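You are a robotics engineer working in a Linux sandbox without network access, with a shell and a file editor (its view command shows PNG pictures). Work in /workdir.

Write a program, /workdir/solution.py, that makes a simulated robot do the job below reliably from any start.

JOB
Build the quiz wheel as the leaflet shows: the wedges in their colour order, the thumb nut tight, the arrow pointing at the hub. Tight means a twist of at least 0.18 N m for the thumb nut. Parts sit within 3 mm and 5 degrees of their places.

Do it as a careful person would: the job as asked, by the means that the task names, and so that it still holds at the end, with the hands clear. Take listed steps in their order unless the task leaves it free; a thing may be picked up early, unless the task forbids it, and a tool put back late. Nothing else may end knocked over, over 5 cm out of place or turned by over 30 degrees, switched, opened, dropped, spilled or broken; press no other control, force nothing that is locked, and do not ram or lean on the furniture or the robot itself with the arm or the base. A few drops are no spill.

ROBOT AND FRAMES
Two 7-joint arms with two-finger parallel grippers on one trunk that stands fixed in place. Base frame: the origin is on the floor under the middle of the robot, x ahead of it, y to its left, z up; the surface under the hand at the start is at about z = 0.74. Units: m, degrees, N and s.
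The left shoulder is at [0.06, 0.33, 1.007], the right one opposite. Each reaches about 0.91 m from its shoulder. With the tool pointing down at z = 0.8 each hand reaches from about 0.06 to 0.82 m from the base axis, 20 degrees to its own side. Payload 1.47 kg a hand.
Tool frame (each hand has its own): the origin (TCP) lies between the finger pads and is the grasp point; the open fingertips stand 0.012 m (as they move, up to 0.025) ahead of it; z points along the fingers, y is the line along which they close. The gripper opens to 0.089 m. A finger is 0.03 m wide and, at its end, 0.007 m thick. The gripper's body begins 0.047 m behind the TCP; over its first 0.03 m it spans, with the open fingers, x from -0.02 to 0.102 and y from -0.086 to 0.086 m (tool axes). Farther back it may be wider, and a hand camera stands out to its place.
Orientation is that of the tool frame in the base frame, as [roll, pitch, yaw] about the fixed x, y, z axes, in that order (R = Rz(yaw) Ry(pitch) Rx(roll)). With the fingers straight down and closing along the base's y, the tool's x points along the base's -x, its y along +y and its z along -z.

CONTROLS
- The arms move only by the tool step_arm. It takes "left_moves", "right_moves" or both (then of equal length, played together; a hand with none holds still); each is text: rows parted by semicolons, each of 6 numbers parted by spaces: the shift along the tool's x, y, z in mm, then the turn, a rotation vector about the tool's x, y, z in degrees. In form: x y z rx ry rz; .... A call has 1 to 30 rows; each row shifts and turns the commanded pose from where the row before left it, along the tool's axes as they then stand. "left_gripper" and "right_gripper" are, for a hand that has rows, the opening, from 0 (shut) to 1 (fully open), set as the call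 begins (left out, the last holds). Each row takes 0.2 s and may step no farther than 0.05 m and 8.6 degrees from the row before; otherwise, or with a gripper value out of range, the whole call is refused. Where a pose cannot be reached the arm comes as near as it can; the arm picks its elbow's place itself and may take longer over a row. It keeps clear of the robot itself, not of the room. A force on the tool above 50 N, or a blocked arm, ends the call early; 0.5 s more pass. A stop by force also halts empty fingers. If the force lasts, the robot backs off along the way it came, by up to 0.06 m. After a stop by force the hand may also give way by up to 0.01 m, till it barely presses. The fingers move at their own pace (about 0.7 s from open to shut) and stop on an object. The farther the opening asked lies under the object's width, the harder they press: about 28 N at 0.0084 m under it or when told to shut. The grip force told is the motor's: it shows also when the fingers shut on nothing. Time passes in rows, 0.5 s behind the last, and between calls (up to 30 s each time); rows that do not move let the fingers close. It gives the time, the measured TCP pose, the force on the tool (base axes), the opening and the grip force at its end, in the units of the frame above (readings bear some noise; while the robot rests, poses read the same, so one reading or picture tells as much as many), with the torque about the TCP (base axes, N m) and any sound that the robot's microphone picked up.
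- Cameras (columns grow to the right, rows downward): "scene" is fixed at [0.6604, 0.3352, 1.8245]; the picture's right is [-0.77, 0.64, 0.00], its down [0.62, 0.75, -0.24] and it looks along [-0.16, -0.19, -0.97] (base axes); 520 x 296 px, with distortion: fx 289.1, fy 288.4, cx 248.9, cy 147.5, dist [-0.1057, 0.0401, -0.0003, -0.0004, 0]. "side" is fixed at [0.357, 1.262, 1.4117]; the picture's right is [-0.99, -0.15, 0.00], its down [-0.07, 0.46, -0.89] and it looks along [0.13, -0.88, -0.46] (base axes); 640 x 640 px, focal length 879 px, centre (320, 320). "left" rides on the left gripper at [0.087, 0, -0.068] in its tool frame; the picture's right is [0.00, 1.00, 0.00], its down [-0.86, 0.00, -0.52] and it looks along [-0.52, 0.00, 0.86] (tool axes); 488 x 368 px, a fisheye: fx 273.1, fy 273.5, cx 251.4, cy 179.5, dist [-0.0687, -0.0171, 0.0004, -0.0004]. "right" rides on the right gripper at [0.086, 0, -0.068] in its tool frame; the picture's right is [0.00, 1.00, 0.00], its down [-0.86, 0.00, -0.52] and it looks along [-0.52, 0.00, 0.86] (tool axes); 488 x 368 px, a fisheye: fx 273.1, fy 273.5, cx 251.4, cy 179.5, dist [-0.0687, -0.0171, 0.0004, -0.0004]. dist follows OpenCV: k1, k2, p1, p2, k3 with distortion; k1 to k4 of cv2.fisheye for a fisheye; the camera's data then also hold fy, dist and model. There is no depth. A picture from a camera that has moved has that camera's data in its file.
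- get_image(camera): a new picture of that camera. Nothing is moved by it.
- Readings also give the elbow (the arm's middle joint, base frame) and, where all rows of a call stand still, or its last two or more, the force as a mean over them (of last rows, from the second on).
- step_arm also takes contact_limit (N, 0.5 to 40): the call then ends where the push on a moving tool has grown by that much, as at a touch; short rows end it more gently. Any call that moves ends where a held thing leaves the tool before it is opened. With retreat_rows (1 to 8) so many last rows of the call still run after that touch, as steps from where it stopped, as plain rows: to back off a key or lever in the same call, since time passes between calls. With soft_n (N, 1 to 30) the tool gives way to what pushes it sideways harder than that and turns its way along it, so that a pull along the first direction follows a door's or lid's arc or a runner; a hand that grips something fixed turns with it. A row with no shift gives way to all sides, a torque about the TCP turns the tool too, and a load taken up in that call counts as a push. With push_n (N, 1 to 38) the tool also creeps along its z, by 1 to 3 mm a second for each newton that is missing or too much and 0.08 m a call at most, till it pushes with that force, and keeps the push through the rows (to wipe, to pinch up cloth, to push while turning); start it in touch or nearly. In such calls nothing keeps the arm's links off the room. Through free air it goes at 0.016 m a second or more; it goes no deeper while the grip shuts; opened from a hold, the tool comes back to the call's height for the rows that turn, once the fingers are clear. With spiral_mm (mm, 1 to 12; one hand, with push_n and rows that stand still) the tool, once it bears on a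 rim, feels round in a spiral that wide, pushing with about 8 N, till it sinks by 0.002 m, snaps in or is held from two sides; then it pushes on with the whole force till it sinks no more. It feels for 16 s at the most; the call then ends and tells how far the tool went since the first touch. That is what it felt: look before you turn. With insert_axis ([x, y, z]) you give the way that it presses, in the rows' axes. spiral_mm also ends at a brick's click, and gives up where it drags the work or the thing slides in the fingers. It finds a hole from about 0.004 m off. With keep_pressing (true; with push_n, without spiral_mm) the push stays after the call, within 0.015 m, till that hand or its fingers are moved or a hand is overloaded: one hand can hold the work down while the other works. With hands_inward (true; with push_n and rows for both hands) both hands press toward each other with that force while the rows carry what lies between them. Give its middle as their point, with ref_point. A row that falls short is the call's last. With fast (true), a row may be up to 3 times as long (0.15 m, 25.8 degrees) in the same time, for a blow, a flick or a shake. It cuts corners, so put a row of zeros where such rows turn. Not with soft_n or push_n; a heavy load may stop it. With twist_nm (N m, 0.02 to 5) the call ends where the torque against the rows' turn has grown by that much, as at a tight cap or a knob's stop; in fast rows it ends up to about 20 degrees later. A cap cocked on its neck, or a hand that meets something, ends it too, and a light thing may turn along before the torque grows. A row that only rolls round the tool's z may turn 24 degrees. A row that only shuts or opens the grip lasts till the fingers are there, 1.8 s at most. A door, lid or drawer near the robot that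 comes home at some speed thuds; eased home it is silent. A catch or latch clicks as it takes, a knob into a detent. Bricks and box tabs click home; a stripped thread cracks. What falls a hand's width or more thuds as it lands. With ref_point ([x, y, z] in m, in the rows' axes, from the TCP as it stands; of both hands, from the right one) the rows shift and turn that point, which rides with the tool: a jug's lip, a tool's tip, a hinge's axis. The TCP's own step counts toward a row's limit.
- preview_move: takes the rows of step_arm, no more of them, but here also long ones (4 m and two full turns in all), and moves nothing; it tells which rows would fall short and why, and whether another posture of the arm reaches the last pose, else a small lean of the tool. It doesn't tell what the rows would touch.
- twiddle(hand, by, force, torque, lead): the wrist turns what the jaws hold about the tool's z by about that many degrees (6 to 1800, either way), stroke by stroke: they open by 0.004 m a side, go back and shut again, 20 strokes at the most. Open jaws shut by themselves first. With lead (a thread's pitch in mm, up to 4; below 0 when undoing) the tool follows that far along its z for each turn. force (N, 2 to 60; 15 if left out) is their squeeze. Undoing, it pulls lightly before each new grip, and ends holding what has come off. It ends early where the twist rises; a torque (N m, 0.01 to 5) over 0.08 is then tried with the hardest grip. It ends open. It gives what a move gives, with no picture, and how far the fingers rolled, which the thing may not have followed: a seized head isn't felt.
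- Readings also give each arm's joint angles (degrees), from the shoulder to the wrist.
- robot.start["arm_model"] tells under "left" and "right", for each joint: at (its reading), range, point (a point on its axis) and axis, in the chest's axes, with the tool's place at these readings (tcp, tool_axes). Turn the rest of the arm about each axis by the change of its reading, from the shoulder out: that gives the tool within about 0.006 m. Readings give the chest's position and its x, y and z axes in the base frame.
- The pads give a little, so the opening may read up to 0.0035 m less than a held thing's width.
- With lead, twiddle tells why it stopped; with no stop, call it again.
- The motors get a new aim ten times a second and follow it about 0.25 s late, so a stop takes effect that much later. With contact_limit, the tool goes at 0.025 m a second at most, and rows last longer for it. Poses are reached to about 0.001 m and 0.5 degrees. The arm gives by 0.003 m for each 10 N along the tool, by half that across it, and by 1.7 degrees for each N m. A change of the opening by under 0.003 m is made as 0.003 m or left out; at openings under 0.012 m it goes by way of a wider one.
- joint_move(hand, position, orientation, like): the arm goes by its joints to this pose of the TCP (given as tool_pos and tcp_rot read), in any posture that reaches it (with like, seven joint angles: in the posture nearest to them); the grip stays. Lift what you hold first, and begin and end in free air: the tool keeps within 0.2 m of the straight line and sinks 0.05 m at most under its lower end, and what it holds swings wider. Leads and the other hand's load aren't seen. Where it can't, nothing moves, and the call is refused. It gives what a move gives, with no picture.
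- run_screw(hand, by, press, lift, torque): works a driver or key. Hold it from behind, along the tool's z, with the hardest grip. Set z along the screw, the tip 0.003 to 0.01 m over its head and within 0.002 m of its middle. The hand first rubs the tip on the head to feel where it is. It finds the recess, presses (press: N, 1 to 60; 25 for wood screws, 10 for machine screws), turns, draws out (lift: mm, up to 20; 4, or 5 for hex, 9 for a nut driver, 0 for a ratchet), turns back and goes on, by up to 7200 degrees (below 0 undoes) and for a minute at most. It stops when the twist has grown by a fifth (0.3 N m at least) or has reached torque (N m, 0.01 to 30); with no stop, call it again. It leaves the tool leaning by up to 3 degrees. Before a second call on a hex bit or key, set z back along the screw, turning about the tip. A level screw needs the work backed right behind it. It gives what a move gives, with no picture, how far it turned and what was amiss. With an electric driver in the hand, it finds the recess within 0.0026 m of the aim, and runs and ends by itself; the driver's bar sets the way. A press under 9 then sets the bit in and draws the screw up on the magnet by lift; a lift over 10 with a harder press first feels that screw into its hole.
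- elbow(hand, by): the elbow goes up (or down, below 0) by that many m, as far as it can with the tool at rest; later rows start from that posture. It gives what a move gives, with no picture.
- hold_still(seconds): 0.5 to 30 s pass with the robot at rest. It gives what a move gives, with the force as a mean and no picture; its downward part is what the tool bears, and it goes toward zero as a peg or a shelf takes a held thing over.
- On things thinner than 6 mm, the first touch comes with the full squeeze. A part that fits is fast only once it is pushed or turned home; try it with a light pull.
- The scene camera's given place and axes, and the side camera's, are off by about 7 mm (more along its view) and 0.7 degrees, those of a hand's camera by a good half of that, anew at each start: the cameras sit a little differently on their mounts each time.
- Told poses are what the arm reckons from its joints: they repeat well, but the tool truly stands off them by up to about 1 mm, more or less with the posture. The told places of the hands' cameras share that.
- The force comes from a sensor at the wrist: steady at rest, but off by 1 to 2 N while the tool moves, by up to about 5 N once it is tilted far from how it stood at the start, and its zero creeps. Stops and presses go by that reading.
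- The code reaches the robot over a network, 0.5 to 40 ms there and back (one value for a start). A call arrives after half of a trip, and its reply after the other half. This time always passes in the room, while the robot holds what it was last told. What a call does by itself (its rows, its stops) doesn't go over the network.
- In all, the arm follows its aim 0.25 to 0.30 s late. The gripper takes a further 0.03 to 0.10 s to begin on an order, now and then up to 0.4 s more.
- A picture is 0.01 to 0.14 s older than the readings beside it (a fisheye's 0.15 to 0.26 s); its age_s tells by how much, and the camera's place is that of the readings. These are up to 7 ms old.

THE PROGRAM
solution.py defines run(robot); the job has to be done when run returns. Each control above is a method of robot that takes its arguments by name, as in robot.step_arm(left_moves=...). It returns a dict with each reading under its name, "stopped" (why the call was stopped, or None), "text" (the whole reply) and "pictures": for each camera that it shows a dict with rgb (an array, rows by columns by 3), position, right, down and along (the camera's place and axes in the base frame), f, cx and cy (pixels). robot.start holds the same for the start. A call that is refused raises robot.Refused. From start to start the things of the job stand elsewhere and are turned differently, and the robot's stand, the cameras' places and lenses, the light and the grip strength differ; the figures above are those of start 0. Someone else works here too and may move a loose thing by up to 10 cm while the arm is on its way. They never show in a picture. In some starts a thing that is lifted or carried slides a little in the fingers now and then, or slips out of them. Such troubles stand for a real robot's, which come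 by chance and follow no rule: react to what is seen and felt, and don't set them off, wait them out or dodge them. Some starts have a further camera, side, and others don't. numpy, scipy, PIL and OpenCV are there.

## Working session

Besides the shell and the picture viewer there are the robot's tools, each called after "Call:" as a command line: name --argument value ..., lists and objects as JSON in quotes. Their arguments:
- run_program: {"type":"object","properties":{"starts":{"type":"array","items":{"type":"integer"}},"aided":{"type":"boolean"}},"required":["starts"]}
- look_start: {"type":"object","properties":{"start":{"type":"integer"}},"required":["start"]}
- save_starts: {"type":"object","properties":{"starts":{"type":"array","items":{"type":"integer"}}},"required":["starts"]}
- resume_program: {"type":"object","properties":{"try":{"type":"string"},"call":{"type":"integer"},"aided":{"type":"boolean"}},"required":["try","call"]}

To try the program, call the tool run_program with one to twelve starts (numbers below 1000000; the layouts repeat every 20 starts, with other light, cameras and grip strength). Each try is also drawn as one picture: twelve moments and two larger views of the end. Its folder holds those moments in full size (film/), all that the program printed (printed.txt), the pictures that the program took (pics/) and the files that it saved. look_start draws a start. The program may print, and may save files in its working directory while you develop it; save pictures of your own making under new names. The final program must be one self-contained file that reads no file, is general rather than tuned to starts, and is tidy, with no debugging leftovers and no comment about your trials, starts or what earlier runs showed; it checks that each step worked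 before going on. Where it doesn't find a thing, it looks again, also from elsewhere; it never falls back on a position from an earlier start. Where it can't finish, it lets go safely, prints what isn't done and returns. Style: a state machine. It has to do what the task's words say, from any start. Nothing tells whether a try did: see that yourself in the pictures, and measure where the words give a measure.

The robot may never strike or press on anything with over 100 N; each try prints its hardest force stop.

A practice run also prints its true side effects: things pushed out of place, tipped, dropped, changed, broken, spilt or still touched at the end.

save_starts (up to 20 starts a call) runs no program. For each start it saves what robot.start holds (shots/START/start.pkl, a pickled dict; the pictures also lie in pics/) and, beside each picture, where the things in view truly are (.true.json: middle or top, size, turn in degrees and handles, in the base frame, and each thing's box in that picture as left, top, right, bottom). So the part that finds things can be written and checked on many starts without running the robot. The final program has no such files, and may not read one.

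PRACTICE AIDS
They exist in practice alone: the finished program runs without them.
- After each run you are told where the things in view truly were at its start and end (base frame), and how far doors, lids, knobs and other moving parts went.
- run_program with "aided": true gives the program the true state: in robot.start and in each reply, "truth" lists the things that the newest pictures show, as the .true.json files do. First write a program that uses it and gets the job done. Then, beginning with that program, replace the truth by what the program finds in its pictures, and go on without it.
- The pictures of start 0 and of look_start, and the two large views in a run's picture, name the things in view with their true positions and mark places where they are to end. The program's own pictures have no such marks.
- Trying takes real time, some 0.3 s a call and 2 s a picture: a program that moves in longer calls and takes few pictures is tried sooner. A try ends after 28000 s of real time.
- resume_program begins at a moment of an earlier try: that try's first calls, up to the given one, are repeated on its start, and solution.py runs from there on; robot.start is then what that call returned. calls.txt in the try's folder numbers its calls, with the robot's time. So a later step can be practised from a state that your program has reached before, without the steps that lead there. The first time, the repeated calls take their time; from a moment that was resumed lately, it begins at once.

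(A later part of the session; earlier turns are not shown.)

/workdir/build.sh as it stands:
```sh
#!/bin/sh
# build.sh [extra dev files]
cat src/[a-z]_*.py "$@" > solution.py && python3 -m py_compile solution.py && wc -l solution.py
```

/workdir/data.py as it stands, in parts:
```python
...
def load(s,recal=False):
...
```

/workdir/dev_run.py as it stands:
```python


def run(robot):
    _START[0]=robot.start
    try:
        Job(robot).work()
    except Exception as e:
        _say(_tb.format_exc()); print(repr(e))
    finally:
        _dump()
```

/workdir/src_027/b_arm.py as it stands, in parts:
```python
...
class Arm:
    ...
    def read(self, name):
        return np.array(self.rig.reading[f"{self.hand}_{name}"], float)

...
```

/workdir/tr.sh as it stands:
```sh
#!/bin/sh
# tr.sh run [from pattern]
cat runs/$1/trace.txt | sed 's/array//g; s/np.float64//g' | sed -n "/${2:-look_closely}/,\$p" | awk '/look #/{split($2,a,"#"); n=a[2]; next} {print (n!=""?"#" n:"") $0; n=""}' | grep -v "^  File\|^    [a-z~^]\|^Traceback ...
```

```bash
cd /workdir && cat > t60.py <<'EOF'
import pickle,glob,sys,re
for d in sorted(sum([glob.glob(f'runs/{a}_start*') for a in sys.argv[1:]],[])):
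    try: L=pickle.load(open(d+'/log.pkl','rb'))
    except Exception as e: continue
    nut=base=None; ff=[]
    for tag,h,r,rd,*_ in L:
        for x in r.get('truth') or []:
            if 'nut' in x['name']: nut=x
            if 'wheel base' in x['name']: base=x
        for hh in('left','right'):
            if rd[hh+'_finger_force']>5 and rd[hh+'_grip_width']>0.005: ff.append((hh,rd[hh+'_finger_force']))
    t=open(d+'/trace.txt').read()
    tw=re.findall(r'fingers rolled: ([\d.]+) / strokes: (\d+)',t)
    v=re.findall(r"twist_nm': 0.26\d*\} -> (row \d+|)",t)
    import numpy as np
    print(d[5:],nut and (nut['yaw']-base['yaw'])%360,nut and nut['foot_top_z'],'F',[round(float(np.median([f for a,f in ff if a==hh] or [0])),1) for hh in('left','right')],[f'{float(a):.0f}/{b}' for a,b in tw],v)
EOF
python3 t60.py 022 024 027
```

```text
022_start120 28.0 [0.814, 0.83] F [27.8, 27.8] ['1090/7', '900/6', '182/4'] ['row 2']
022_start121 311.0 [0.814, 0.83] F [28.0, 27.8] ['1060/7', '900/6', '84/3'] ['row 5']
022_start122 154.0 [0.814, 0.83] F [28.0, 28.0] ['1060/7', '900/6', '83/3'] ['row 2']
022_start123 28.0 [0.814, 0.83] F [27.8, 27.9] ['1060/7', '900/6', '83/3'] ['row 2']
022_start126 207.0 [0.814, 0.83] F [23.7, 23.9] ['1090/7', '900/6', '183/4'] ['row 2']
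022_start129 284.0 [0.814, 0.83] F [27.9, 28.0] ['1090/7', '900/6', '83/3'] ['row 2']
022_start131 175.0 [0.752, 0.768] F [27.8, 28.1] [] []
022_start134 316.0 [0.814, 0.83] F [28.0, 27.9] ['1060/7', '930/6', '62/3'] ['row 2']
022_start136 187.0 [0.814, 0.83] F [27.9, 27.8] ['1050/7', '900/6', '109/3'] ['row 2']
022_start137 171.0 [0.814, 0.83] F [28.0, 28.1] ['1090/7', '900/6', '84/3'] ['row 2']
022_start138 348.0 [0.814, 0.83] F [27.9, 27.7] ['1060/7', '900/6', '84/3'] ['row 3']
022_start139 232.0 [0.814, 0.83] F [27.7, 27.9] ['1050/7', '900/6', '109/3'] ['row 3']
024_start140 22.0 [0.814, 0.83] F [25.8, 25.8] ['1090/7', '900/6', '62/3'] ['row 2']
024_start143 24.0 [0.814, 0.83] F [27.9, 27.7] ['1090/7', '900/6', '182/4'] ['row 2']
024_start144 119.0 [0.814, 0.83] F [27.7, 27.8] ['1080/7', '900/6', '63/3'] ['row 2']
024_start145 201.0 [0.814, 0.83] F [22.8, 23.0] ['1060/7', '900/6', '84/3'] ['row 3']
024_start147 22.0 [0.814, 0.83] F [27.9, 27.8] ['1090/7', '900/6', '183/4'] ['row 2']
024_start148 195.0 [0.814, 0.83] F [27.9, 27.8] ['1090/7', '900/6', '62/3'] ['row 2']
024_start150 248.0 [0.814, 0.83] F [27.9, 27.7] ['1090/7', '880/6', '85/3'] ['row 2']
024_start151 131.0 [0.814, 0.83] F [21.9, 22.1] ['1070/7', '900/6', '85/3'] ['row 2']
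024_start152 291.0 [0.814, 0.83] F [19.9, 20.0] ['1050/7', '900/6', '107/3'] ['row 2']
024_start153 217.0 [0.814, 0.83] F [27.7, 27.9] ['1060/7', '900/6', '84/3'] ['row 2']
024_start155 192.0 [0.814, 0.83] F [27.6, 27.9] ['1080/7', '900/6', '85/3'] ['row 2']
024_start158 339.0 [0.814, 0.83] F [28.0, 27.9] ['1090/7', '880/6', '84/3'] ['row 2']
027_start160 29.0 [0.814, 0.83] F [21.9, 21.9] ['1090/7', '900/6', '85/3'] ['row 2']
027_start161 297.0 [0.814, 0.83] F [27.9, 27.9] ['1050/7', '910/6', '85/3'] ['row 2']
027_start162 182.0 [0.814, 0.83] F [27.8, 27.9] ['1090/7', '880/6', '107/3'] ['row 3']
027_start165 221.0 [0.814, 0.83] F [27.9, 27.5] ['1060/7', '900/6', '85/3'] ['row 2']
027_start166 192.0 [0.814, 0.83] F [27.8, 27.8] ['1090/7', '900/6', '182/4'] ['row 2']
027_start168 191.0 [0.814, 0.83] F [28.1, 27.9] ['1090/7', '900/6', '63/3'] ['row 2']
027_start169 288.0 [0.814, 0.83] F [27.8, 28.0] ['1060/7', '900/6', '108/3'] ['row 3']
027_start171 143.0 [0.814, 0.83] F [21.7, 21.9] ['1080/7', '900/6', '83/3'] ['row 2']
027_start174 326.0 [0.814, 0.83] F [25.9, 26.1] ['1090/7', '900/6', '85/3'] ['row 2']
027_start176 162.0 [0.814, 0.83] F [27.8, 27.9] ['1050/7', '900/6', '108/3'] ['row 3']
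027_start177 175.0 [0.814, 0.83] F [27.9, 28.1] ['1090/7', '900/6', '85/3'] ['row 3']
027_start179 229.0 [0.814, 0.83] F [27.8, 27.8] ['1050/7', '900/6', '113/3'] ['row 2']
```

```bash
cd /workdir && ./build.sh dev_hook.py dev_run.py && python3 -c "import solution"
```

```text
2063 solution.py
```

Call:
run_program --starts '[180,182,183,184,185,187,188,190,191,192,193,195]' --aided true

```text
start 180: the program ran to its end; ended at 1119 s after 595 calls; force stops 0; side effects: none; picture: runs/035_start180/film.png
truly, at the start (base frame, m): quiz wheel base middle [0.564, 0.043, 0.782], turned -88.0 degrees; bearing collar middle [0.557, -0.099, 0.758], turned -115.0 degrees; wheel dish middle [0.62, -0.241, 0.767], turned 89.0 degrees; blue wedge middle [0.657, 0.338, 0.761], turned -92.0 degrees; yellow wedge middle [0.685, 0.195, 0.761], turned 22.0 degrees; red wedge middle [0.461, 0.238, 0.761], turned -98.0 degrees; green wedge middle [0.461, 0.338, 0.761], turned -84.0 degrees; blue wedge middle [0.559, 0.338, 0.761], turned -99.0 degrees; yellow wedge middle [0.559, 0.238, 0.761], turned -93.0 degrees; red wedge middle [0.606, 0.499, 0.76], turned -64.0 degrees; green wedge middle [0.453, 0.481, 0.761], turned 46.0 degrees; hub disc middle [0.621, -0.087, 0.756], turned -79.0 degrees; arrow pointer middle [0.431, -0.375, 0.755], turned -56.0 degrees; thumb nut middle [0.483, -0.321, 0.76], turned -40.0 degrees; wheel parts board middle [0.58, -0.24, 0.758], turned -91.0 degrees; wedge board middle [0.56, 0.338, 0.744], turned -90.0 degrees
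truly, at the end (base frame, m): quiz wheel base middle [0.564, 0.043, 0.782], turned -88.0 degrees; bearing collar middle [0.549, 0.043, 0.768], turned -72.0 degrees; wheel dish middle [0.549, 0.043, 0.789], turned 113.0 degrees; blue wedge middle [0.491, 0.044, 0.792], turned 89.0 degrees; yellow wedge middle [0.588, 0.001, 0.792], turned -137.0 degrees; red wedge middle [0.547, -0.014, 0.792], turned 179.0 degrees; green wedge middle [0.506, 0.004, 0.792], turned 133.0 degrees; blue wedge middle [0.606, 0.043, 0.792], turned -90.0 degrees; yellow wedge middle [0.508, 0.084, 0.792], turned 44.0 degrees; red wedge middle [0.549, 0.101, 0.792], turned 0.0 degrees; green wedge middle [0.589, 0.084, 0.792], turned -45.0 degrees; hub disc middle [0.549, 0.043, 0.81], turned 43.0 degrees; arrow pointer middle [0.653, 0.046, 0.782], turned -88.0 degrees; thumb nut middle [0.549, 0.043, 0.822], turned -75.0 degrees; wedge board middle [0.56, 0.338, 0.744], turned -90.0 degrees; wheel parts board middle [0.58, -0.24, 0.758], turned -91.0 degrees
The wheel is built.

start 182: the program ran to its end; ended at 1130 s after 599 calls; force stops 0; side effects: none; picture: runs/035_start182/film.png
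truly, at the start (base frame, m): quiz wheel base middle [0.529, -0.085, 0.782], turned -94.0 degrees; bearing collar middle [0.538, -0.241, 0.758], turned 85.0 degrees; wheel dish middle [0.543, -0.38, 0.767], turned 94.0 degrees; blue wedge middle [0.606, 0.178, 0.761], turned -93.0 degrees; yellow wedge middle [0.604, 0.078, 0.761], turned -92.0 degrees; red wedge middle [0.368, 0.085, 0.761], turned 91.0 degrees; green wedge middle [0.41, 0.182, 0.761], turned -86.0 degrees; blue wedge middle [0.508, 0.18, 0.761], turned -100.0 degrees; yellow wedge middle [0.506, 0.08, 0.761], turned -94.0 degrees; red wedge middle [0.511, 0.316, 0.761], turned 169.0 degrees; green wedge middle [0.4, 0.359, 0.753], turned -63.0 degrees; hub disc middle [0.383, -0.352, 0.756], turned 94.0 degrees; arrow pointer middle [0.406, -0.231, 0.749], turned 94.0 degrees; thumb nut middle [0.388, -0.422, 0.76], turned 94.0 degrees; wedge board middle [0.509, 0.18, 0.744], turned -91.0 degrees; wheel parts board middle [0.503, -0.383, 0.758], turned -86.0 degrees
truly, at the end (base frame, m): quiz wheel base middle [0.528, -0.085, 0.782], turned -94.0 degrees; bearing collar middle [0.513, -0.085, 0.768], turned 125.0 degrees; wheel dish middle [0.513, -0.084, 0.789], turned 131.0 degrees; blue wedge middle [0.455, -0.079, 0.792], turned 84.0 degrees; yellow wedge middle [0.549, -0.129, 0.792], turned -142.0 degrees; red wedge middle [0.507, -0.141, 0.792], turned 173.0 degrees; green wedge middle [0.556, -0.046, 0.792], turned -49.0 degrees; blue wedge middle [0.569, -0.087, 0.792], turned -94.0 degrees; yellow wedge middle [0.476, -0.04, 0.792], turned 40.0 degrees; red wedge middle [0.517, -0.027, 0.792], turned -4.0 degrees; green wedge middle [0.468, -0.121, 0.792], turned 129.0 degrees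; hub disc middle [0.514, -0.084, 0.81], turned 131.0 degrees; arrow pointer middle [0.618, -0.091, 0.782], turned -94.0 degrees; thumb nut middle [0.513, -0.084, 0.822], turned 134.0 degrees; wheel parts board middle [0.503, -0.383, 0.758], turned -86.0 degrees; wedge board middle [0.509, 0.18, 0.744], turned -91.0 degrees
Setback while trying to stand the arrow in its socket: the arrow had to be moved before it can be gripped well.
The wheel is built.

start 183: the program ran to its end; ended at 1121 s after 605 calls; force stops 0; side effects: none; picture: runs/035_start183/film.png
truly, at the start (base frame, m): quiz wheel base middle [0.516, -0.058, 0.782], turned -91.0 degrees; bearing collar middle [0.509, -0.185, 0.754], turned -99.0 degrees; wheel dish middle [0.595, -0.348, 0.767], turned 87.0 degrees; blue wedge middle [0.657, 0.245, 0.761], turned -87.0 degrees; yellow wedge middle [0.666, 0.146, 0.761], turned -86.0 degrees; red wedge middle [0.446, 0.111, 0.761], turned 122.0 degrees; green wedge middle [0.462, 0.228, 0.761], turned -79.0 degrees; blue wedge middle [0.559, 0.237, 0.761], turned -94.0 degrees; yellow wedge middle [0.568, 0.137, 0.761], turned -88.0 degrees; red wedge middle [0.555, 0.41, 0.758], turned -149.0 degrees; green wedge middle [0.454, 0.374, 0.761], turned -165.0 degrees; hub disc middle [0.589, -0.205, 0.756], turned 70.0 degrees; arrow pointer middle [0.432, -0.436, 0.791], turned 177.0 degrees; thumb nut middle [0.457, -0.354, 0.76], turned -58.0 degrees; wheel parts board middle [0.555, -0.345, 0.758], turned -93.0 degrees; wedge board middle [0.56, 0.237, 0.744], turned -85.0 degrees
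truly, at the end (base frame, m): quiz wheel base middle [0.586, -0.076, 0.782], turned -91.0 degrees; bearing collar middle [0.571, -0.075, 0.768], turned 151.0 degrees; wheel dish middle [0.57, -0.076, 0.789], turned 106.0 degrees; blue wedge middle [0.627, -0.077, 0.792], turned -90.0 degrees; yellow wedge middle [0.608, -0.118, 0.792], turned -138.0 degrees; red wedge middle [0.572, -0.018, 0.792], turned -1.0 degrees; green wedge middle [0.612, -0.035, 0.792], turned -46.0 degrees; blue wedge middle [0.512, -0.072, 0.792], turned 87.0 degrees; yellow wedge middle [0.531, -0.033, 0.792], turned 43.0 degrees; red wedge middle [0.566, -0.132, 0.792], turned 176.0 degrees; green wedge middle [0.527, -0.113, 0.792], turned 132.0 degrees; hub disc middle [0.571, -0.075, 0.81], turned 149.0 degrees; arrow pointer middle [0.675, -0.077, 0.781], turned -91.0 degrees; thumb nut middle [0.571, -0.076, 0.822], turned -62.0 degrees; wheel parts board middle [0.555, -0.345, 0.758], turned -93.0 degrees; wedge board middle [0.56, 0.237, 0.744], turned -85.0 degrees
Setback while trying to put the collar on the axle: something is in the fingers' way at the collar.
The wheel is built.

start 184: the program ran to its end; ended at 1057 s after 563 calls; force stops 0; side effects: none; picture: runs/035_start184/film.png
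truly, at the start (base frame, m): quiz wheel base middle [0.57, -0.005, 0.782], turned -87.0 degrees; bearing collar middle [0.531, -0.151, 0.758], turned -130.0 degrees; wheel dish middle [0.65, -0.292, 0.767], turned 90.0 degrees; blue wedge middle [0.733, 0.28, 0.761], turned -179.0 degrees; yellow wedge middle [0.712, 0.188, 0.761], turned -91.0 degrees; red wedge middle [0.501, 0.158, 0.761], turned 90.0 degrees; green wedge middle [0.517, 0.29, 0.761], turned -85.0 degrees; blue wedge middle [0.615, 0.289, 0.761], turned -100.0 degrees; yellow wedge middle [0.62, 0.151, 0.761], turned 171.0 degrees; red wedge middle [0.599, 0.463, 0.758], turned 173.0 degrees; green wedge middle [0.473, 0.412, 0.761], turned -7.0 degrees; hub disc middle [0.457, -0.248, 0.755], turned 40.0 degrees; arrow pointer middle [0.475, -0.431, 0.766], turned 125.0 degrees; thumb nut middle [0.479, -0.321, 0.761], turned 11.0 degrees; wedge board middle [0.616, 0.289, 0.744], turned -91.0 degrees; wheel parts board middle [0.61, -0.292, 0.758], turned -90.0 degrees
truly, at the end (base frame, m): quiz wheel base middle [0.569, -0.005, 0.782], turned -87.0 degrees; bearing collar middle [0.554, -0.005, 0.768], turned -150.0 degrees; wheel dish middle [0.554, -0.006, 0.789], turned 135.0 degrees; blue wedge middle [0.611, -0.001, 0.792], turned -87.0 degrees; yellow wedge middle [0.596, -0.044, 0.792], turned -132.0 degrees; red wedge middle [0.549, 0.051, 0.792], turned 4.0 degrees; green wedge middle [0.591, 0.038, 0.792], turned -41.0 degrees; blue wedge middle [0.496, -0.009, 0.792], turned 93.0 degrees; yellow wedge middle [0.51, 0.033, 0.792], turned 48.0 degrees; red wedge middle [0.556, -0.062, 0.792], turned -178.0 degrees; green wedge middle [0.514, -0.048, 0.792], turned 138.0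 degrees; hub disc middle [0.555, -0.005, 0.81], turned 44.0 degrees; arrow pointer middle [0.659, 0.0, 0.782], turned -87.0 degrees; thumb nut middle [0.554, -0.006, 0.822], turned 51.0 degrees; wheel parts board middle [0.61, -0.292, 0.758], turned -90.0 degrees; wedge board middle [0.616, 0.289, 0.744], turned -91.0 degrees
The wheel is built.

start 185: the program ran to its end; ended at 1158 s after 611 calls; force stops 0; side effects: none; picture: runs/035_start185/film.png
truly, at the start (base frame, m): quiz wheel base middle [0.477, -0.014, 0.782], turned -95.0 degrees; bearing collar middle [0.304, -0.186, 0.754], turned 162.0 degrees; wheel dish middle [0.503, -0.284, 0.767], turned 92.0 degrees; blue wedge middle [0.591, 0.281, 0.761], turned 60.0 degrees; yellow wedge middle [0.543, 0.183, 0.761], turned -92.0 degrees; red wedge middle [0.331, 0.151, 0.761], turned 22.0 degrees; green wedge middle [0.349, 0.287, 0.761], turned -85.0 degrees; blue wedge middle [0.472, 0.285, 0.761], turned 64.0 degrees; yellow wedge middle [0.445, 0.185, 0.761], turned -94.0 degrees; red wedge middle [0.468, 0.422, 0.761], turned 53.0 degrees; green wedge middle [0.321, 0.446, 0.76], turned -60.0 degrees; hub disc middle [0.344, -0.248, 0.756], turned 92.0 degrees; arrow pointer middle [0.282, -0.382, 0.746], turned -124.0 degrees; thumb nut middle [0.317, -0.323, 0.76], turned 90.0 degrees; wedge board middle [0.448, 0.285, 0.744], turned -91.0 degrees; wheel parts board middle [0.463, -0.285, 0.758], turned -88.0 degrees
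truly, at the end (base frame, m): quiz wheel base middle [0.477, -0.014, 0.782], turned -96.0 degrees; bearing collar middle [0.463, -0.012, 0.768], turned 175.0 degrees; wheel dish middle [0.462, -0.012, 0.789], turned 128.0 degrees; blue wedge middle [0.518, -0.021, 0.792], turned -97.0 degrees; yellow wedge middle [0.427, 0.034, 0.792], turned 38.0 degrees; red wedge middle [0.453, -0.069, 0.792], turned 173.0 degrees; green wedge middle [0.507, 0.023, 0.792], turned -51.0 degrees; blue wedge middle [0.405, -0.004, 0.792], turned 82.0 degrees; yellow wedge middle [0.495, -0.059, 0.792], turned -142.0 degrees; red wedge middle [0.469, 0.045, 0.792], turned -6.0 degrees; green wedge middle [0.416, -0.046, 0.792], turned 127.0 degrees; hub disc middle [0.463, -0.012, 0.81], turned 45.0 degrees; arrow pointer middle [0.566, -0.022, 0.782], turned -96.0 degrees; thumb nut middle [0.462, -0.012, 0.822], turned 88.0 degrees; wedge board middle [0.448, 0.285, 0.744], turned -91.0 degrees; wheel parts board middle [0.463, -0.285, 0.758], turned -88.0 degrees
Setback while trying to lay the wedges in their colour order: the blue wedge does not go into the dish.
The wheel is built.

start 187: the program ran to its end; ended at 1279 s after 730 calls; force stops 0; side effects: none; picture: runs/035_start187/film.png
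truly, at the start (base frame, m): quiz wheel base middle [0.539, 0.005, 0.782], turned -87.0 degrees; bearing collar middle [0.398, -0.155, 0.754], turned -87.0 degrees; wheel dish middle [0.599, -0.281, 0.767], turned 92.0 degrees; blue wedge middle [0.652, 0.268, 0.761], turned -97.0 degrees; yellow wedge middle [0.667, 0.161, 0.761], turned -115.0 degrees; red wedge middle [0.447, 0.187, 0.761], turned -104.0 degrees; green wedge middle [0.457, 0.286, 0.761], turned -90.0 degrees; blue wedge middle [0.554, 0.277, 0.761], turned -105.0 degrees; yellow wedge middle [0.545, 0.177, 0.761], turned -98.0 degrees; red wedge middle [0.585, 0.389, 0.761], turned 143.0 degrees; green wedge middle [0.473, 0.479, 0.753], turned -165.0 degrees; hub disc middle [0.402, -0.233, 0.755], turned 131.0 degrees; arrow pointer middle [0.445, -0.384, 0.791], turned -178.0 degrees; thumb nut middle [0.416, -0.303, 0.76], turned -73.0 degrees; wedge board middle [0.555, 0.277, 0.744], turned -95.0 degrees; wheel parts board middle [0.559, -0.282, 0.758], turned -88.0 degrees
truly, at the end (base frame, m): quiz wheel base middle [0.538, 0.005, 0.782], turned -88.0 degrees; bearing collar middle [0.523, 0.005, 0.768], turned -68.0 degrees; wheel dish middle [0.523, 0.005, 0.789], turned 134.0 degrees; blue wedge middle [0.465, 0.008, 0.792], turned 88.0 degrees; yellow wedge middle [0.56, -0.038, 0.792], turned -137.0 degrees; red wedge middle [0.519, -0.052, 0.792], turned 178.0 degrees; green wedge middle [0.565, 0.044, 0.792], turned -46.0 degrees; blue wedge middle [0.579, 0.003, 0.792], turned -91.0 degrees; yellow wedge middle [0.484, 0.047, 0.792], turned 43.0 degrees; red wedge middle [0.525, 0.061, 0.792], turned -1.0 degrees; green wedge middle [0.479, -0.033, 0.792], turned 133.0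 degrees; hub disc middle [0.524, 0.005, 0.81], turned 143.0 degrees; arrow pointer middle [0.627, 0.009, 0.781], turned -88.0 degrees; thumb nut middle [0.523, 0.004, 0.822], turned -58.0 degrees; wheel parts board middle [0.559, -0.282, 0.758], turned -88.0 degrees; wedge board middle [0.555, 0.277, 0.744], turned -95.0 degrees
Setback while trying to lay the wedges in their colour order: the red wedge slipped out of the fingers.
The wheel is built.

start 188: the program ran to its end; ended at 1250 s after 651 calls; force stops 0; side effects: none; picture: runs/035_start188/film.png
truly, at the start (base frame, m): quiz wheel base middle [0.587, 0.067, 0.782], turned -87.0 degrees; bearing collar middle [0.569, -0.096, 0.758], turned 134.0 degrees; wheel dish middle [0.65, -0.242, 0.767], turned 90.0 degrees; blue wedge middle [0.707, 0.338, 0.761], turned -92.0 degrees; yellow wedge middle [0.707, 0.238, 0.761], turned -91.0 degrees; red wedge middle [0.456, 0.221, 0.76], turned 168.0 degrees; green wedge middle [0.512, 0.338, 0.761], turned -84.0 degrees; blue wedge middle [0.61, 0.338, 0.761], turned -99.0 degrees; yellow wedge middle [0.609, 0.238, 0.761], turned -93.0 degrees; red wedge middle [0.648, 0.463, 0.761], turned -138.0 degrees; green wedge middle [0.487, 0.531, 0.753], turned 164.0 degrees; hub disc middle [0.492, -0.202, 0.756], turned 90.0 degrees; arrow pointer middle [0.491, -0.081, 0.753], turned -58.0 degrees; thumb nut middle [0.492, -0.272, 0.76], turned 90.0 degrees; wedge board middle [0.61, 0.338, 0.744], turned -90.0 degrees; wheel parts board middle [0.61, -0.242, 0.758], turned -90.0 degrees
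truly, at the end (base frame, m): quiz wheel base middle [0.586, 0.067, 0.782], turned -87.0 degrees; bearing collar middle [0.572, 0.067, 0.768], turned -162.0 degrees; wheel dish middle [0.571, 0.067, 0.789], turned 114.0 degrees; blue wedge middle [0.628, 0.068, 0.792], turned -89.0 degrees; yellow wedge middle [0.612, 0.027, 0.792], turned -134.0 degrees; red wedge middle [0.569, 0.124, 0.792], turned 3.0 degrees; green wedge middle [0.61, 0.11, 0.792], turned -42.0 degrees; blue wedge middle [0.513, 0.065, 0.792], turned 92.0 degrees; yellow wedge middle [0.529, 0.106, 0.792], turned 48.0 degrees; red wedge middle [0.572, 0.009, 0.792], turned -180.0 degrees; green wedge middle [0.531, 0.025, 0.792], turned 136.0 degrees; hub disc middle [0.571, 0.067, 0.81], turned 93.0 degrees; arrow pointer middle [0.675, 0.071, 0.781], turned -87.0 degrees; thumb nut middle [0.571, 0.067, 0.822], turned 105.0 degrees; wedge board middle [0.61, 0.338, 0.744], turned -90.0 degrees; wheel parts board middle [0.61, -0.242, 0.758], turned -90.0 degrees
Setback while trying to lay the wedges in their colour order: the red wedge does not go into the dish.
Setback while trying to lay the wedges in their colour order: the red wedge does not go into the dish.
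Setback while trying to lay the wedges in their colour order: the red wedge does not go into the dish.
The wheel is built.

start 190: the program ran to its end; ended at 1142 s after 602 calls; force stops 0; side effects: none; picture: runs/035_start190/film.png
truly, at the start (base frame, m): quiz wheel base middle [0.435, 0.031, 0.782], turned -90.0 degrees; bearing collar middle [0.321, -0.109, 0.758], turned -87.0 degrees; wheel dish middle [0.45, -0.251, 0.767], turned 88.0 degrees; blue wedge middle [0.511, 0.331, 0.761], turned -91.0 degrees; yellow wedge middle [0.532, 0.207, 0.761], turned 144.0 degrees; red wedge middle [0.316, 0.229, 0.761], turned -97.0 degrees; green wedge middle [0.315, 0.329, 0.761], turned -84.0 degrees; blue wedge middle [0.413, 0.33, 0.761], turned -99.0 degrees; yellow wedge middle [0.414, 0.23, 0.761], turned -92.0 degrees; red wedge middle [0.438, 0.554, 0.753], turned -96.0 degrees; green wedge middle [0.278, 0.481, 0.761], turned 133.0 degrees; hub disc middle [0.43, -0.096, 0.756], turned 5.0 degrees; arrow pointer middle [0.246, -0.307, 0.753], turned 9.0 degrees; thumb nut middle [0.311, -0.221, 0.76], turned 102.0 degrees; quiz wheel leaflet middle [0.753, 0.03, 0.873], turned -88.0 degrees; wedge board middle [0.414, 0.33, 0.744], turned -89.0 degrees
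truly, at the end (base frame, m): quiz wheel base middle [0.435, 0.034, 0.782], turned -90.0 degrees; bearing collar middle [0.421, 0.034, 0.768], turned -46.0 degrees; wheel dish middle [0.42, 0.034, 0.789], turned 131.0 degrees; blue wedge middle [0.362, 0.034, 0.792], turned 89.0 degrees; yellow wedge middle [0.461, -0.006, 0.792], turned -134.0 degrees; red wedge middle [0.42, 0.092, 0.792], turned 1.0 degrees; green wedge middle [0.46, 0.076, 0.792], turned -44.0 degrees; blue wedge middle [0.477, 0.035, 0.792], turned -88.0 degrees; yellow wedge middle [0.379, 0.075, 0.792], turned 46.0 degrees; red wedge middle [0.419, -0.022, 0.792], turned 179.0 degrees; green wedge middle [0.379, -0.006, 0.792], turned 134.0 degrees; hub disc middle [0.421, 0.034, 0.81], turned 136.0 degrees; arrow pointer middle [0.524, 0.034, 0.781], turned -90.0 degrees; thumb nut middle [0.42, 0.034, 0.822], turned 163.0 degrees; wedge board middle [0.414, 0.33, 0.744], turned -89.0 degrees; wheel parts board middle [0.41, -0.25, 0.758], turned -92.0 degrees
Setback while trying to lay the wedges in their colour order: the yellow wedge is not where it was.
The wheel is built.

start 191: the program ran to its end; ended at 1067 s after 568 calls; force stops 0; side effects: none; picture: runs/035_start191/film.png
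truly, at the start (base frame, m): quiz wheel base middle [0.571, -0.001, 0.782], turned -85.0 degrees; bearing collar middle [0.458, -0.142, 0.754], turned 130.0 degrees; wheel dish middle [0.65, -0.292, 0.767], turned 90.0 degrees; blue wedge middle [0.745, 0.292, 0.761], turned -146.0 degrees; yellow wedge middle [0.707, 0.188, 0.761], turned -90.0 degrees; red wedge middle [0.501, 0.185, 0.761], turned 50.0 degrees; green wedge middle [0.511, 0.288, 0.761], turned -84.0 degrees; blue wedge middle [0.623, 0.288, 0.761], turned -166.0 degrees; yellow wedge middle [0.609, 0.188, 0.761], turned -93.0 degrees; red wedge middle [0.659, 0.451, 0.759], turned -32.0 degrees; green wedge middle [0.52, 0.463, 0.758], turned -16.0 degrees; hub disc middle [0.492, -0.252, 0.756], turned 90.0 degrees; arrow pointer middle [0.492, -0.389, 0.791], turned -180.0 degrees; thumb nut middle [0.492, -0.322, 0.76], turned 90.0 degrees; wedge board middle [0.61, 0.288, 0.744], turned -90.0 degrees; wheel parts board middle [0.61, -0.292, 0.758], turned -90.0 degrees
truly, at the end (base frame, m): quiz wheel base middle [0.57, 0.0, 0.782], turned -85.0 degrees; bearing collar middle [0.555, -0.001, 0.768], turned -153.0 degrees; wheel dish middle [0.555, -0.001, 0.789], turned 114.0 degrees; blue wedge middle [0.612, 0.001, 0.792], turned -87.0 degrees; yellow wedge middle [0.595, -0.042, 0.792], turned -135.0 degrees; red wedge middle [0.554, -0.059, 0.792], turned -179.0 degrees; green wedge middle [0.595, 0.041, 0.792], turned -43.0 degrees; blue wedge middle [0.498, -0.002, 0.792], turned 91.0 degrees; yellow wedge middle [0.514, 0.039, 0.792], turned 46.0 degrees; red wedge middle [0.554, 0.056, 0.792], turned 2.0 degrees; green wedge middle [0.514, -0.042, 0.792], turned 136.0 degrees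; hub disc middle [0.556, -0.001, 0.81], turned 97.0 degrees; arrow pointer middle [0.659, 0.007, 0.781], turned -85.0 degrees; thumb nut middle [0.556, -0.002, 0.822], turned 143.0 degrees; wheel parts board middle [0.61, -0.292, 0.758], turned -90.0 degrees; wedge board middle [0.61, 0.288, 0.744], turned -90.0 degrees
The wheel is built.

start 192: the program ran to its end; ended at 1276 s after 677 calls; force stops 0; side effects: none; picture: runs/035_start192/film.png
truly, at the start (base frame, m): quiz wheel base middle [0.376, -0.061, 0.782], turned -85.0 degrees; bearing collar middle [0.271, -0.217, 0.758], turned -139.0 degrees; wheel dish middle [0.453, -0.345, 0.767], turned 87.0 degrees; blue wedge middle [0.507, 0.238, 0.761], turned -92.0 degrees; yellow wedge middle [0.511, 0.12, 0.761], turned -23.0 degrees; red wedge middle [0.31, 0.118, 0.761], turned -9.0 degrees; green wedge middle [0.312, 0.238, 0.761], turned -84.0 degrees; blue wedge middle [0.41, 0.238, 0.761], turned -99.0 degrees; yellow wedge middle [0.409, 0.138, 0.761], turned -93.0 degrees; red wedge middle [0.434, 0.439, 0.753], turned 177.0 degrees; green wedge middle [0.288, 0.366, 0.761], turned -109.0 degrees; hub disc middle [0.298, -0.297, 0.756], turned 87.0 degrees; arrow pointer middle [0.253, -0.459, 0.753], turned -88.0 degrees; thumb nut middle [0.316, -0.396, 0.76], turned 167.0 degrees; wedge board middle [0.41, 0.238, 0.744], turned -90.0 degrees; quiz wheel leaflet middle [0.735, -0.051, 0.873], turned -92.0 degrees
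truly, at the end (base frame, m): quiz wheel base middle [0.375, -0.06, 0.782], turned -85.0 degrees; bearing collar middle [0.36, -0.061, 0.768], turned -111.0 degrees; wheel dish middle [0.36, -0.061, 0.789], turned 134.0 degrees; blue wedge middle [0.302, -0.065, 0.792], turned 94.0 degrees; yellow wedge middle [0.403, -0.098, 0.792], turned -131.0 degrees; red wedge middle [0.355, -0.003, 0.792], turned 5.0 degrees; green wedge middle [0.321, -0.104, 0.792], turned 139.0 degrees; blue wedge middle [0.416, -0.056, 0.792], turned -85.0 degrees; yellow wedge middle [0.316, -0.023, 0.792], turned 49.0 degrees; red wedge middle [0.363, -0.118, 0.792], turned -177.0 degrees; green wedge middle [0.396, -0.017, 0.792], turned -40.0 degrees; hub disc middle [0.36, -0.061, 0.81], turned -169.0 degrees; arrow pointer middle [0.464, -0.053, 0.781], turned -85.0 degrees; thumb nut middle [0.36, -0.061, 0.822], turned -109.0 degrees; wheel parts board middle [0.413, -0.343, 0.758], turned -93.0 degrees; wedge board middle [0.41, 0.238, 0.744], turned -90.0 degrees
Setback while trying to lay the wedges in their colour order: the yellow wedge is not where it was.
Setback while trying to stand the arrow in its socket: the arrow has shifted in the fingers.
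Setback while trying to stand the arrow in its socket: the arrow has shifted in the fingers.
Setback while trying to stand the arrow in its socket: the arrow has shifted in the fingers.
The wheel is built.

start 193: the program ran to its end; ended at 1204 s after 623 calls; force stops 0; side effects: none; picture: runs/035_start193/film.png
truly, at the start (base frame, m): quiz wheel base middle [0.415, 0.048, 0.782], turned -90.0 degrees; bearing collar middle [0.304, -0.109, 0.758], turned -116.0 degrees; wheel dish middle [0.459, -0.245, 0.767], turned 88.0 degrees; blue wedge middle [0.517, 0.316, 0.761], turned -84.0 degrees; yellow wedge middle [0.5, 0.2, 0.761], turned 163.0 degrees; red wedge middle [0.293, 0.242, 0.761], turned -101.0 degrees; green wedge middle [0.298, 0.342, 0.761], turned -87.0 degrees; blue wedge middle [0.396, 0.337, 0.761], turned -102.0 degrees; yellow wedge middle [0.391, 0.237, 0.761], turned -95.0 degrees; red wedge middle [0.458, 0.496, 0.759], turned -92.0 degrees; green wedge middle [0.296, 0.471, 0.761], turned 13.0 degrees; hub disc middle [0.303, -0.199, 0.756], turned 88.0 degrees; arrow pointer middle [0.429, -0.091, 0.753], turned 175.0 degrees; thumb nut middle [0.316, -0.26, 0.76], turned 141.0 degrees; wedge board middle [0.396, 0.337, 0.744], turned -93.0 degrees; quiz wheel leaflet middle [0.765, 0.108, 0.873], turned -93.0 degrees
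truly, at the end (base frame, m): quiz wheel base middle [0.414, 0.049, 0.782], turned -90.0 degrees; bearing collar middle [0.399, 0.049, 0.768], turned -155.0 degrees; wheel dish middle [0.4, 0.049, 0.789], turned 125.0 degrees; blue wedge middle [0.342, 0.053, 0.792], turned 87.0 degrees; yellow wedge middle [0.361, 0.092, 0.792], turned 42.0 degrees; red wedge middle [0.402, 0.107, 0.792], turned -3.0 degrees; green wedge middle [0.356, 0.012, 0.792], turned 132.0 degrees; blue wedge middle [0.457, 0.048, 0.792], turned -93.0 degrees; yellow wedge middle [0.438, 0.008, 0.792], turned -138.0 degrees; red wedge middle [0.395, -0.008, 0.792], turned 177.0 degrees; green wedge middle [0.442, 0.089, 0.792], turned -48.0 degrees; hub disc middle [0.4, 0.049, 0.81], turned 48.0 degrees; arrow pointer middle [0.503, 0.049, 0.781], turned -90.0 degrees; thumb nut middle [0.399, 0.049, 0.822], turned 161.0 degrees; wedge board middle [0.396, 0.337, 0.744], turned -93.0 degrees; wheel parts board middle [0.419, -0.244, 0.758], turned -92.0 degrees
Setback while trying to lay the wedges in their colour order: the green wedge does not go into the dish.
Setback while trying to stand the arrow in its socket: the arrow has shifted in the fingers.
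The wheel is built.

start 195: the program ran to its end; ended at 1251 s after 677 calls; force stops 0; side effects: none; picture: runs/035_start195/film.png
truly, at the start (base frame, m): quiz wheel base middle [0.562, 0.0, 0.782], turned -92.0 degrees; bearing collar middle [0.403, -0.175, 0.754], turned 156.0 degrees; wheel dish middle [0.6, -0.292, 0.767], turned 90.0 degrees; blue wedge middle [0.657, 0.288, 0.761], turned -92.0 degrees; yellow wedge middle [0.679, 0.158, 0.761], turned -139.0 degrees; red wedge middle [0.462, 0.188, 0.761], turned -98.0 degrees; green wedge middle [0.462, 0.288, 0.761], turned -84.0 degrees; blue wedge middle [0.56, 0.288, 0.761], turned -99.0 degrees; yellow wedge middle [0.559, 0.188, 0.761], turned -93.0 degrees; red wedge middle [0.579, 0.427, 0.761], turned 0.0 degrees; green wedge middle [0.465, 0.403, 0.761], turned -20.0 degrees; hub disc middle [0.442, -0.252, 0.756], turned 90.0 degrees; arrow pointer middle [0.526, -0.146, 0.752], turned -149.0 degrees; thumb nut middle [0.442, -0.322, 0.76], turned 90.0 degrees; wedge board middle [0.56, 0.288, 0.744], turned -90.0 degrees; wheel parts board middle [0.56, -0.292, 0.758], turned -90.0 degrees
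truly, at the end (base frame, m): quiz wheel base middle [0.562, 0.0, 0.782], turned -92.0 degrees; bearing collar middle [0.547, 0.001, 0.768], turned 165.0 degrees; wheel dish middle [0.547, 0.001, 0.789], turned 130.0 degrees; blue wedge middle [0.603, -0.003, 0.792], turned -95.0 degrees; yellow wedge middle [0.583, -0.043, 0.792], turned -139.0 degrees; red wedge middle [0.541, -0.056, 0.792], turned 176.0 degrees; green wedge middle [0.589, 0.04, 0.792], turned -48.0 degrees; blue wedge middle [0.489, 0.005, 0.792], turned 86.0 degrees; yellow wedge middle [0.508, 0.045, 0.792], turned 41.0 degrees; red wedge middle [0.55, 0.059, 0.792], turned -3.0 degrees; green wedge middle [0.502, -0.036, 0.792], turned 131.0 degrees; hub disc middle [0.547, 0.001, 0.81], turned 70.0 degrees; arrow pointer middle [0.651, -0.004, 0.781], turned -92.0 degrees; thumb nut middle [0.547, 0.001, 0.822], turned 126.0 degrees; wheel parts board middle [0.56, -0.292, 0.758], turned -90.0 degrees; wedge board middle [0.56, 0.288, 0.744], turned -90.0 degrees
Setback while trying to lay the wedges in their colour order: the green wedge is not where it was.
Setback while trying to lay the wedges in their colour order: the blue wedge slipped out of the fingers.
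Setback while trying to lay the wedges in their colour order: the blue wedge slipped out of the fingers.
Setback while trying to stand the arrow in its socket: the arrow has shifted in the fingers.
Setback while trying to stand the arrow in its socket: the arrow had to be moved before it can be gripped well.
The wheel is built.
```

```bash
cd /workdir; cp -r src src_035; python3 sm.py 035 | cut -c1-200 | head -60; ./tr.sh 035_start188 | grep -B14 "does not go into" | grep -v "follow_wheel call\|SETBACK the" | cut -c1-220 | head -70
```

```text
035_start180 ov6 lc0 SUR3.6 SUR0.7 COL0.2 DIS0.3 DIS1.1 pull:Y TIG8.4 r1090 r900 r63 T-0.25 TIG1.2 slid@ARR[-1.5, 0.7, 4.1][4.9, -3.5, 1.4] chk sup 0.77 n206 [-1.1 0.8 0.8] [ 1.2 -0.4 0.5]
035_start182 ov5 lc0 SUR10.6 SUR2.2 COL0.4 DIS0.4 DIS1.6 pull:Y TIG8.3 r1090 r880 r85 T-0.15 TIG1.4 !ARR:the arrow had to be moved before it can be gri slid@ARR[-3.3, -1.4, 1.1][0.1, -2.0, 0.3] chk su
035_start183 ov6 lc0 SUR-2.0 SUR-5.0 !COL:something is in the fingers' way at the collar COL-0.0 DIS0.3 DIS0.4 pull:Y TIG7.6 r1040 r900 r110 T-0.2 TIG0.6 spiral@ARR chk sup 0.83 n195 [-1.7 -1.4 -1.8] 
035_start184 ov5 lc0 SUR-4.4 SUR-5.9 spiral@COL COL0.4 DIS0.5 DIS1.4 pull:Y TIG8.6 r1080 r900 r85 T-0.21 TIG1.5 chk sup 0.84 n195 [-0.7 0.6 0. ] [0.5 0.1 0.3]
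035_start185 ov7 lc0 SUR5.4 SUR-0.2 COL-0.3 DIS-0.1 !WED:the blue wedge does not go into the dish DIS1.1 pull:Y TIG8.2 r1090 r900 r62 T-0.05 TIG1.0 slid@ARR[-3.8, 0.3, 0.8][-0.2, -1.6, 0.2] chk sup 0.
035_start187 ov6 lc1 SUR0.7 SUR-3.4 COL-0.0 DIS-0.0 !WED:the red wedge slipped out of the fingers DIS0.9 pull:Y TIG8.4 r1090 r900 r84 T-0.22 TIG1.6 chk sup 0.64 n185 [-1.6 -1.5 0.1] [0.5 0.1 0. ]
035_start188 ov2 lc0 SUR-5.0 SUR2.9 spiral@COL COL0.2 DIS0.5 !WED:the red wedge does not go into the dish !WED:the red wedge does not go into the dish !WED:the red wedge does not go into the dish DIS1
035_start190 ov3 lc0 SUR-5.8 SUR9.5 COL-0.1 DIS0.2 !WED:the yellow wedge is not where it was DIS1.0 pull:Y TIG8.3 r1060 r900 r83 T0.01 TIG1.2 chk sup 0.77 n187 [ 1.2 -4.2 -0.2] [-2.2 -3.1 0.2]
035_start191 ov5 lc0 SUR-9.0 SUR-0.7 spiral@COL COL0.6 DIS0.6 DIS1.5 pull:Y TIG8.8 r1080 r900 r62 T-0.31 TIG1.5 slid@ARR[-4.3, -0.3, 1.7][0.0, -2.6, -0.1] chk sup 0.77 n205 [0. 1.6 0.5] [ 1.6 -1.6 -0.
035_start192 ov5 lc0 SUR3.9 SUR1.0 COL-0.2 DIS-0.1 !WED:the yellow wedge is not where it was DIS1.0 slid@NUT[0.1, 0.5, -1.0][1.6, 0.6, -6.1] pull:Y TIG8.3 r1050 r900 r86 T-0.33 TIG1.2 lo@arrow0.45 !AR
035_start193 ov2 lc0 SUR-5.1 SUR-0.3 COL-0.3 DIS-0.2 WED-1.7 WED-2.1 !WED:the green wedge does not go into the dish WED-1.4 WED-2.1 DIS1.0 pull:Y TIG8.4 r1060 r900 r85 T-0.06 TIG1.3 slid@ARR[-1.8, -0.
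035_start195 ov4 lc0 SUR-7.0 SUR0.1 COL-0.0 DIS0.1 !WED:the green wedge is not where it was !WED:the blue wedge slipped out of the fingers !WED:the blue wedge slipped out of the fingers DIS1.2 pull:Y 
   fit wedges green sup 1.00 n149 moved [ 0.  -0.2  0.1] [ 0.  -0.8  0. ]
STATE WEDGES call 171 t 287.2
#32  look_closely call 180 cpu 1.5 ('red wedge', '[459.7 229.5 747.9] yaw -101.5 tilt 12.8')
  plan_grip call 180 cpu 1.2 ('round', 'cost 5.0 lean 15 roll -110 open 27')
#33   fit take red sup 0.99 n105 moved [ 0.7  0.6 -0.6] [ 1.3  0.2 -0.3]
   call 186 step_arm left {'contact_limit': 4} -> row 15 (left): touch [455.4 235.8 785.9] F [-1.2, -0.2, 1.2] T [0.06, -0.07, 0.04] w 0.0269 t 311.4
  take call 187 cpu 0.1 ('red wedge', 0.0127, ([0.1, 0. , 0. ]))
#34   fit measure_held red sup 0.98 n81 moved [ 0.3  0.8 -2.2] [ 0.2 -0.1 -0.3]
  measure_held call 192 cpu 0.0 (([0.4, 0.1, 2.4]), ([-0.1,  0.2,  0.3]), 0.0127)
   fit follow_base group2 sup 0.94 n223 moved [ 0.6 -0.9  0. ] [ 0. -0. -0.]
   call 196 step_arm left {'contact_limit': 4} ->  [568.2 133.5 825.2] F [-0.8, -0.5, 0.4] T [0.08, -0.09, -0.02] w 0.0127 t 329.9
   call 197 step_arm left {'contact_limit': 4} ->  [570.  111.3 826. ] F [-1.1, 0.0, 0.1] T [0.0, -0.15, -0.03] w 0.0127 t 336.3
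   call 198 step_arm left {'contact_limit': 4} ->  [570.7 107.  826.3] F [-0.4, 1.9, 2.8] T [0.02, -0.15, 0.0] w 0.0127 t 338.5
   call 199 step_arm left {'contact_limit': 4} -> row 5 (left): touch [570.6 107.1 825.9] F [-0.1, 1.9, 1.7] T [0.12, -0.15, 0.01] w 0.0127 t 340.0
SETBACK WEDGES the red wedge does not go into the dish
#35   fit follow_base group2 sup 0.87 n263 moved [-0.7  0.9  0. ] [-0.   0.   0.1]
STATE WEDGES call 205 t 350.2
#36   fit measure_held red sup 0.99 n80 moved [-0.2 -0.  -0.3] [-0.4  0.2  0.1]
  measure_held call 210 cpu 0.0 (([ 0.1, -0.1,  2.6]), ([-0. , -0.3,  0.2]), 0.0127)
   fit follow_base group2 sup 0.94 n224 moved [ 0.8 -0.6  0. ] [-0.  -0.  -0.1]
   call 212 step_arm left {'contact_limit': 4} ->  [569.  134.1 825.5] F [-0.8, -0.4, 0.3] T [0.03, -0.1, -0.03] w 0.0127 t 364.7
   call 213 step_arm left {'contact_limit': 4} ->  [570.3 111.7 825.8] F [-0.8, -0.4, 0.4] T [0.02, -0.13, -0.04] w 0.0127 t 371.1
   call 214 step_arm left {'contact_limit': 4} ->  [570.3 107.  826.3] F [-0.1, 0.3, 2.2] T [0.07, -0.17, 0.0] w 0.0127 t 373.2
   call 215 step_arm left {'contact_limit': 4} -> row 4 (left): touch [570.2 107.2 825.9] F [-0.5, 0.0, 1.9] T [0.07, -0.11, -0.01] w 0.0127 t 374.6
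SETBACK WEDGES the red wedge does not go into the dish
#37   fit follow_base group2 sup 0.86 n263 moved [-0.5  0.6  0.1] [-0.  0.  0.]
STATE WEDGES call 221 t 384.7
#38   fit measure_held red sup 0.99 n80 moved [-0.1  0.   0. ] [-0.4  0.2  0.1]
  measure_held call 226 cpu 0.0 (([-0.1, -0.2,  2.6]), ([ 0. , -0.7,  0.2]), 0.0127)
   fit follow_base group2 sup 0.94 n224 moved [ 0.4 -0.8  0. ] [-0. -0. -0.]
   call 230 step_arm left {'contact_limit': 4} ->  [568.  134.  825.8] F [-0.7, -0.4, 0.4] T [0.04, -0.08, -0.01] w 0.0127 t 400.8
   call 231 step_arm left {'contact_limit': 4} ->  [569.9 112.1 825.8] F [-0.3, -0.8, 0.1] T [0.09, -0.03, 0.0] w 0.0127 t 407.2
   call 232 step_arm left {'contact_limit': 4} ->  [569.8 106.9 826.5] F [0.0, 0.3, 2.6] T [0.03, -0.12, 0.01] w 0.0127 t 409.4
   call 233 step_arm left {'contact_limit': 4} -> row 4 (left): touch [569.9 106.7 826.3] F [-0.3, -0.2, 2.1] T [0.04, -0.1, -0.01] w 0.0127 t 410.7
SETBACK WEDGES the red wedge does not go into the dish
```

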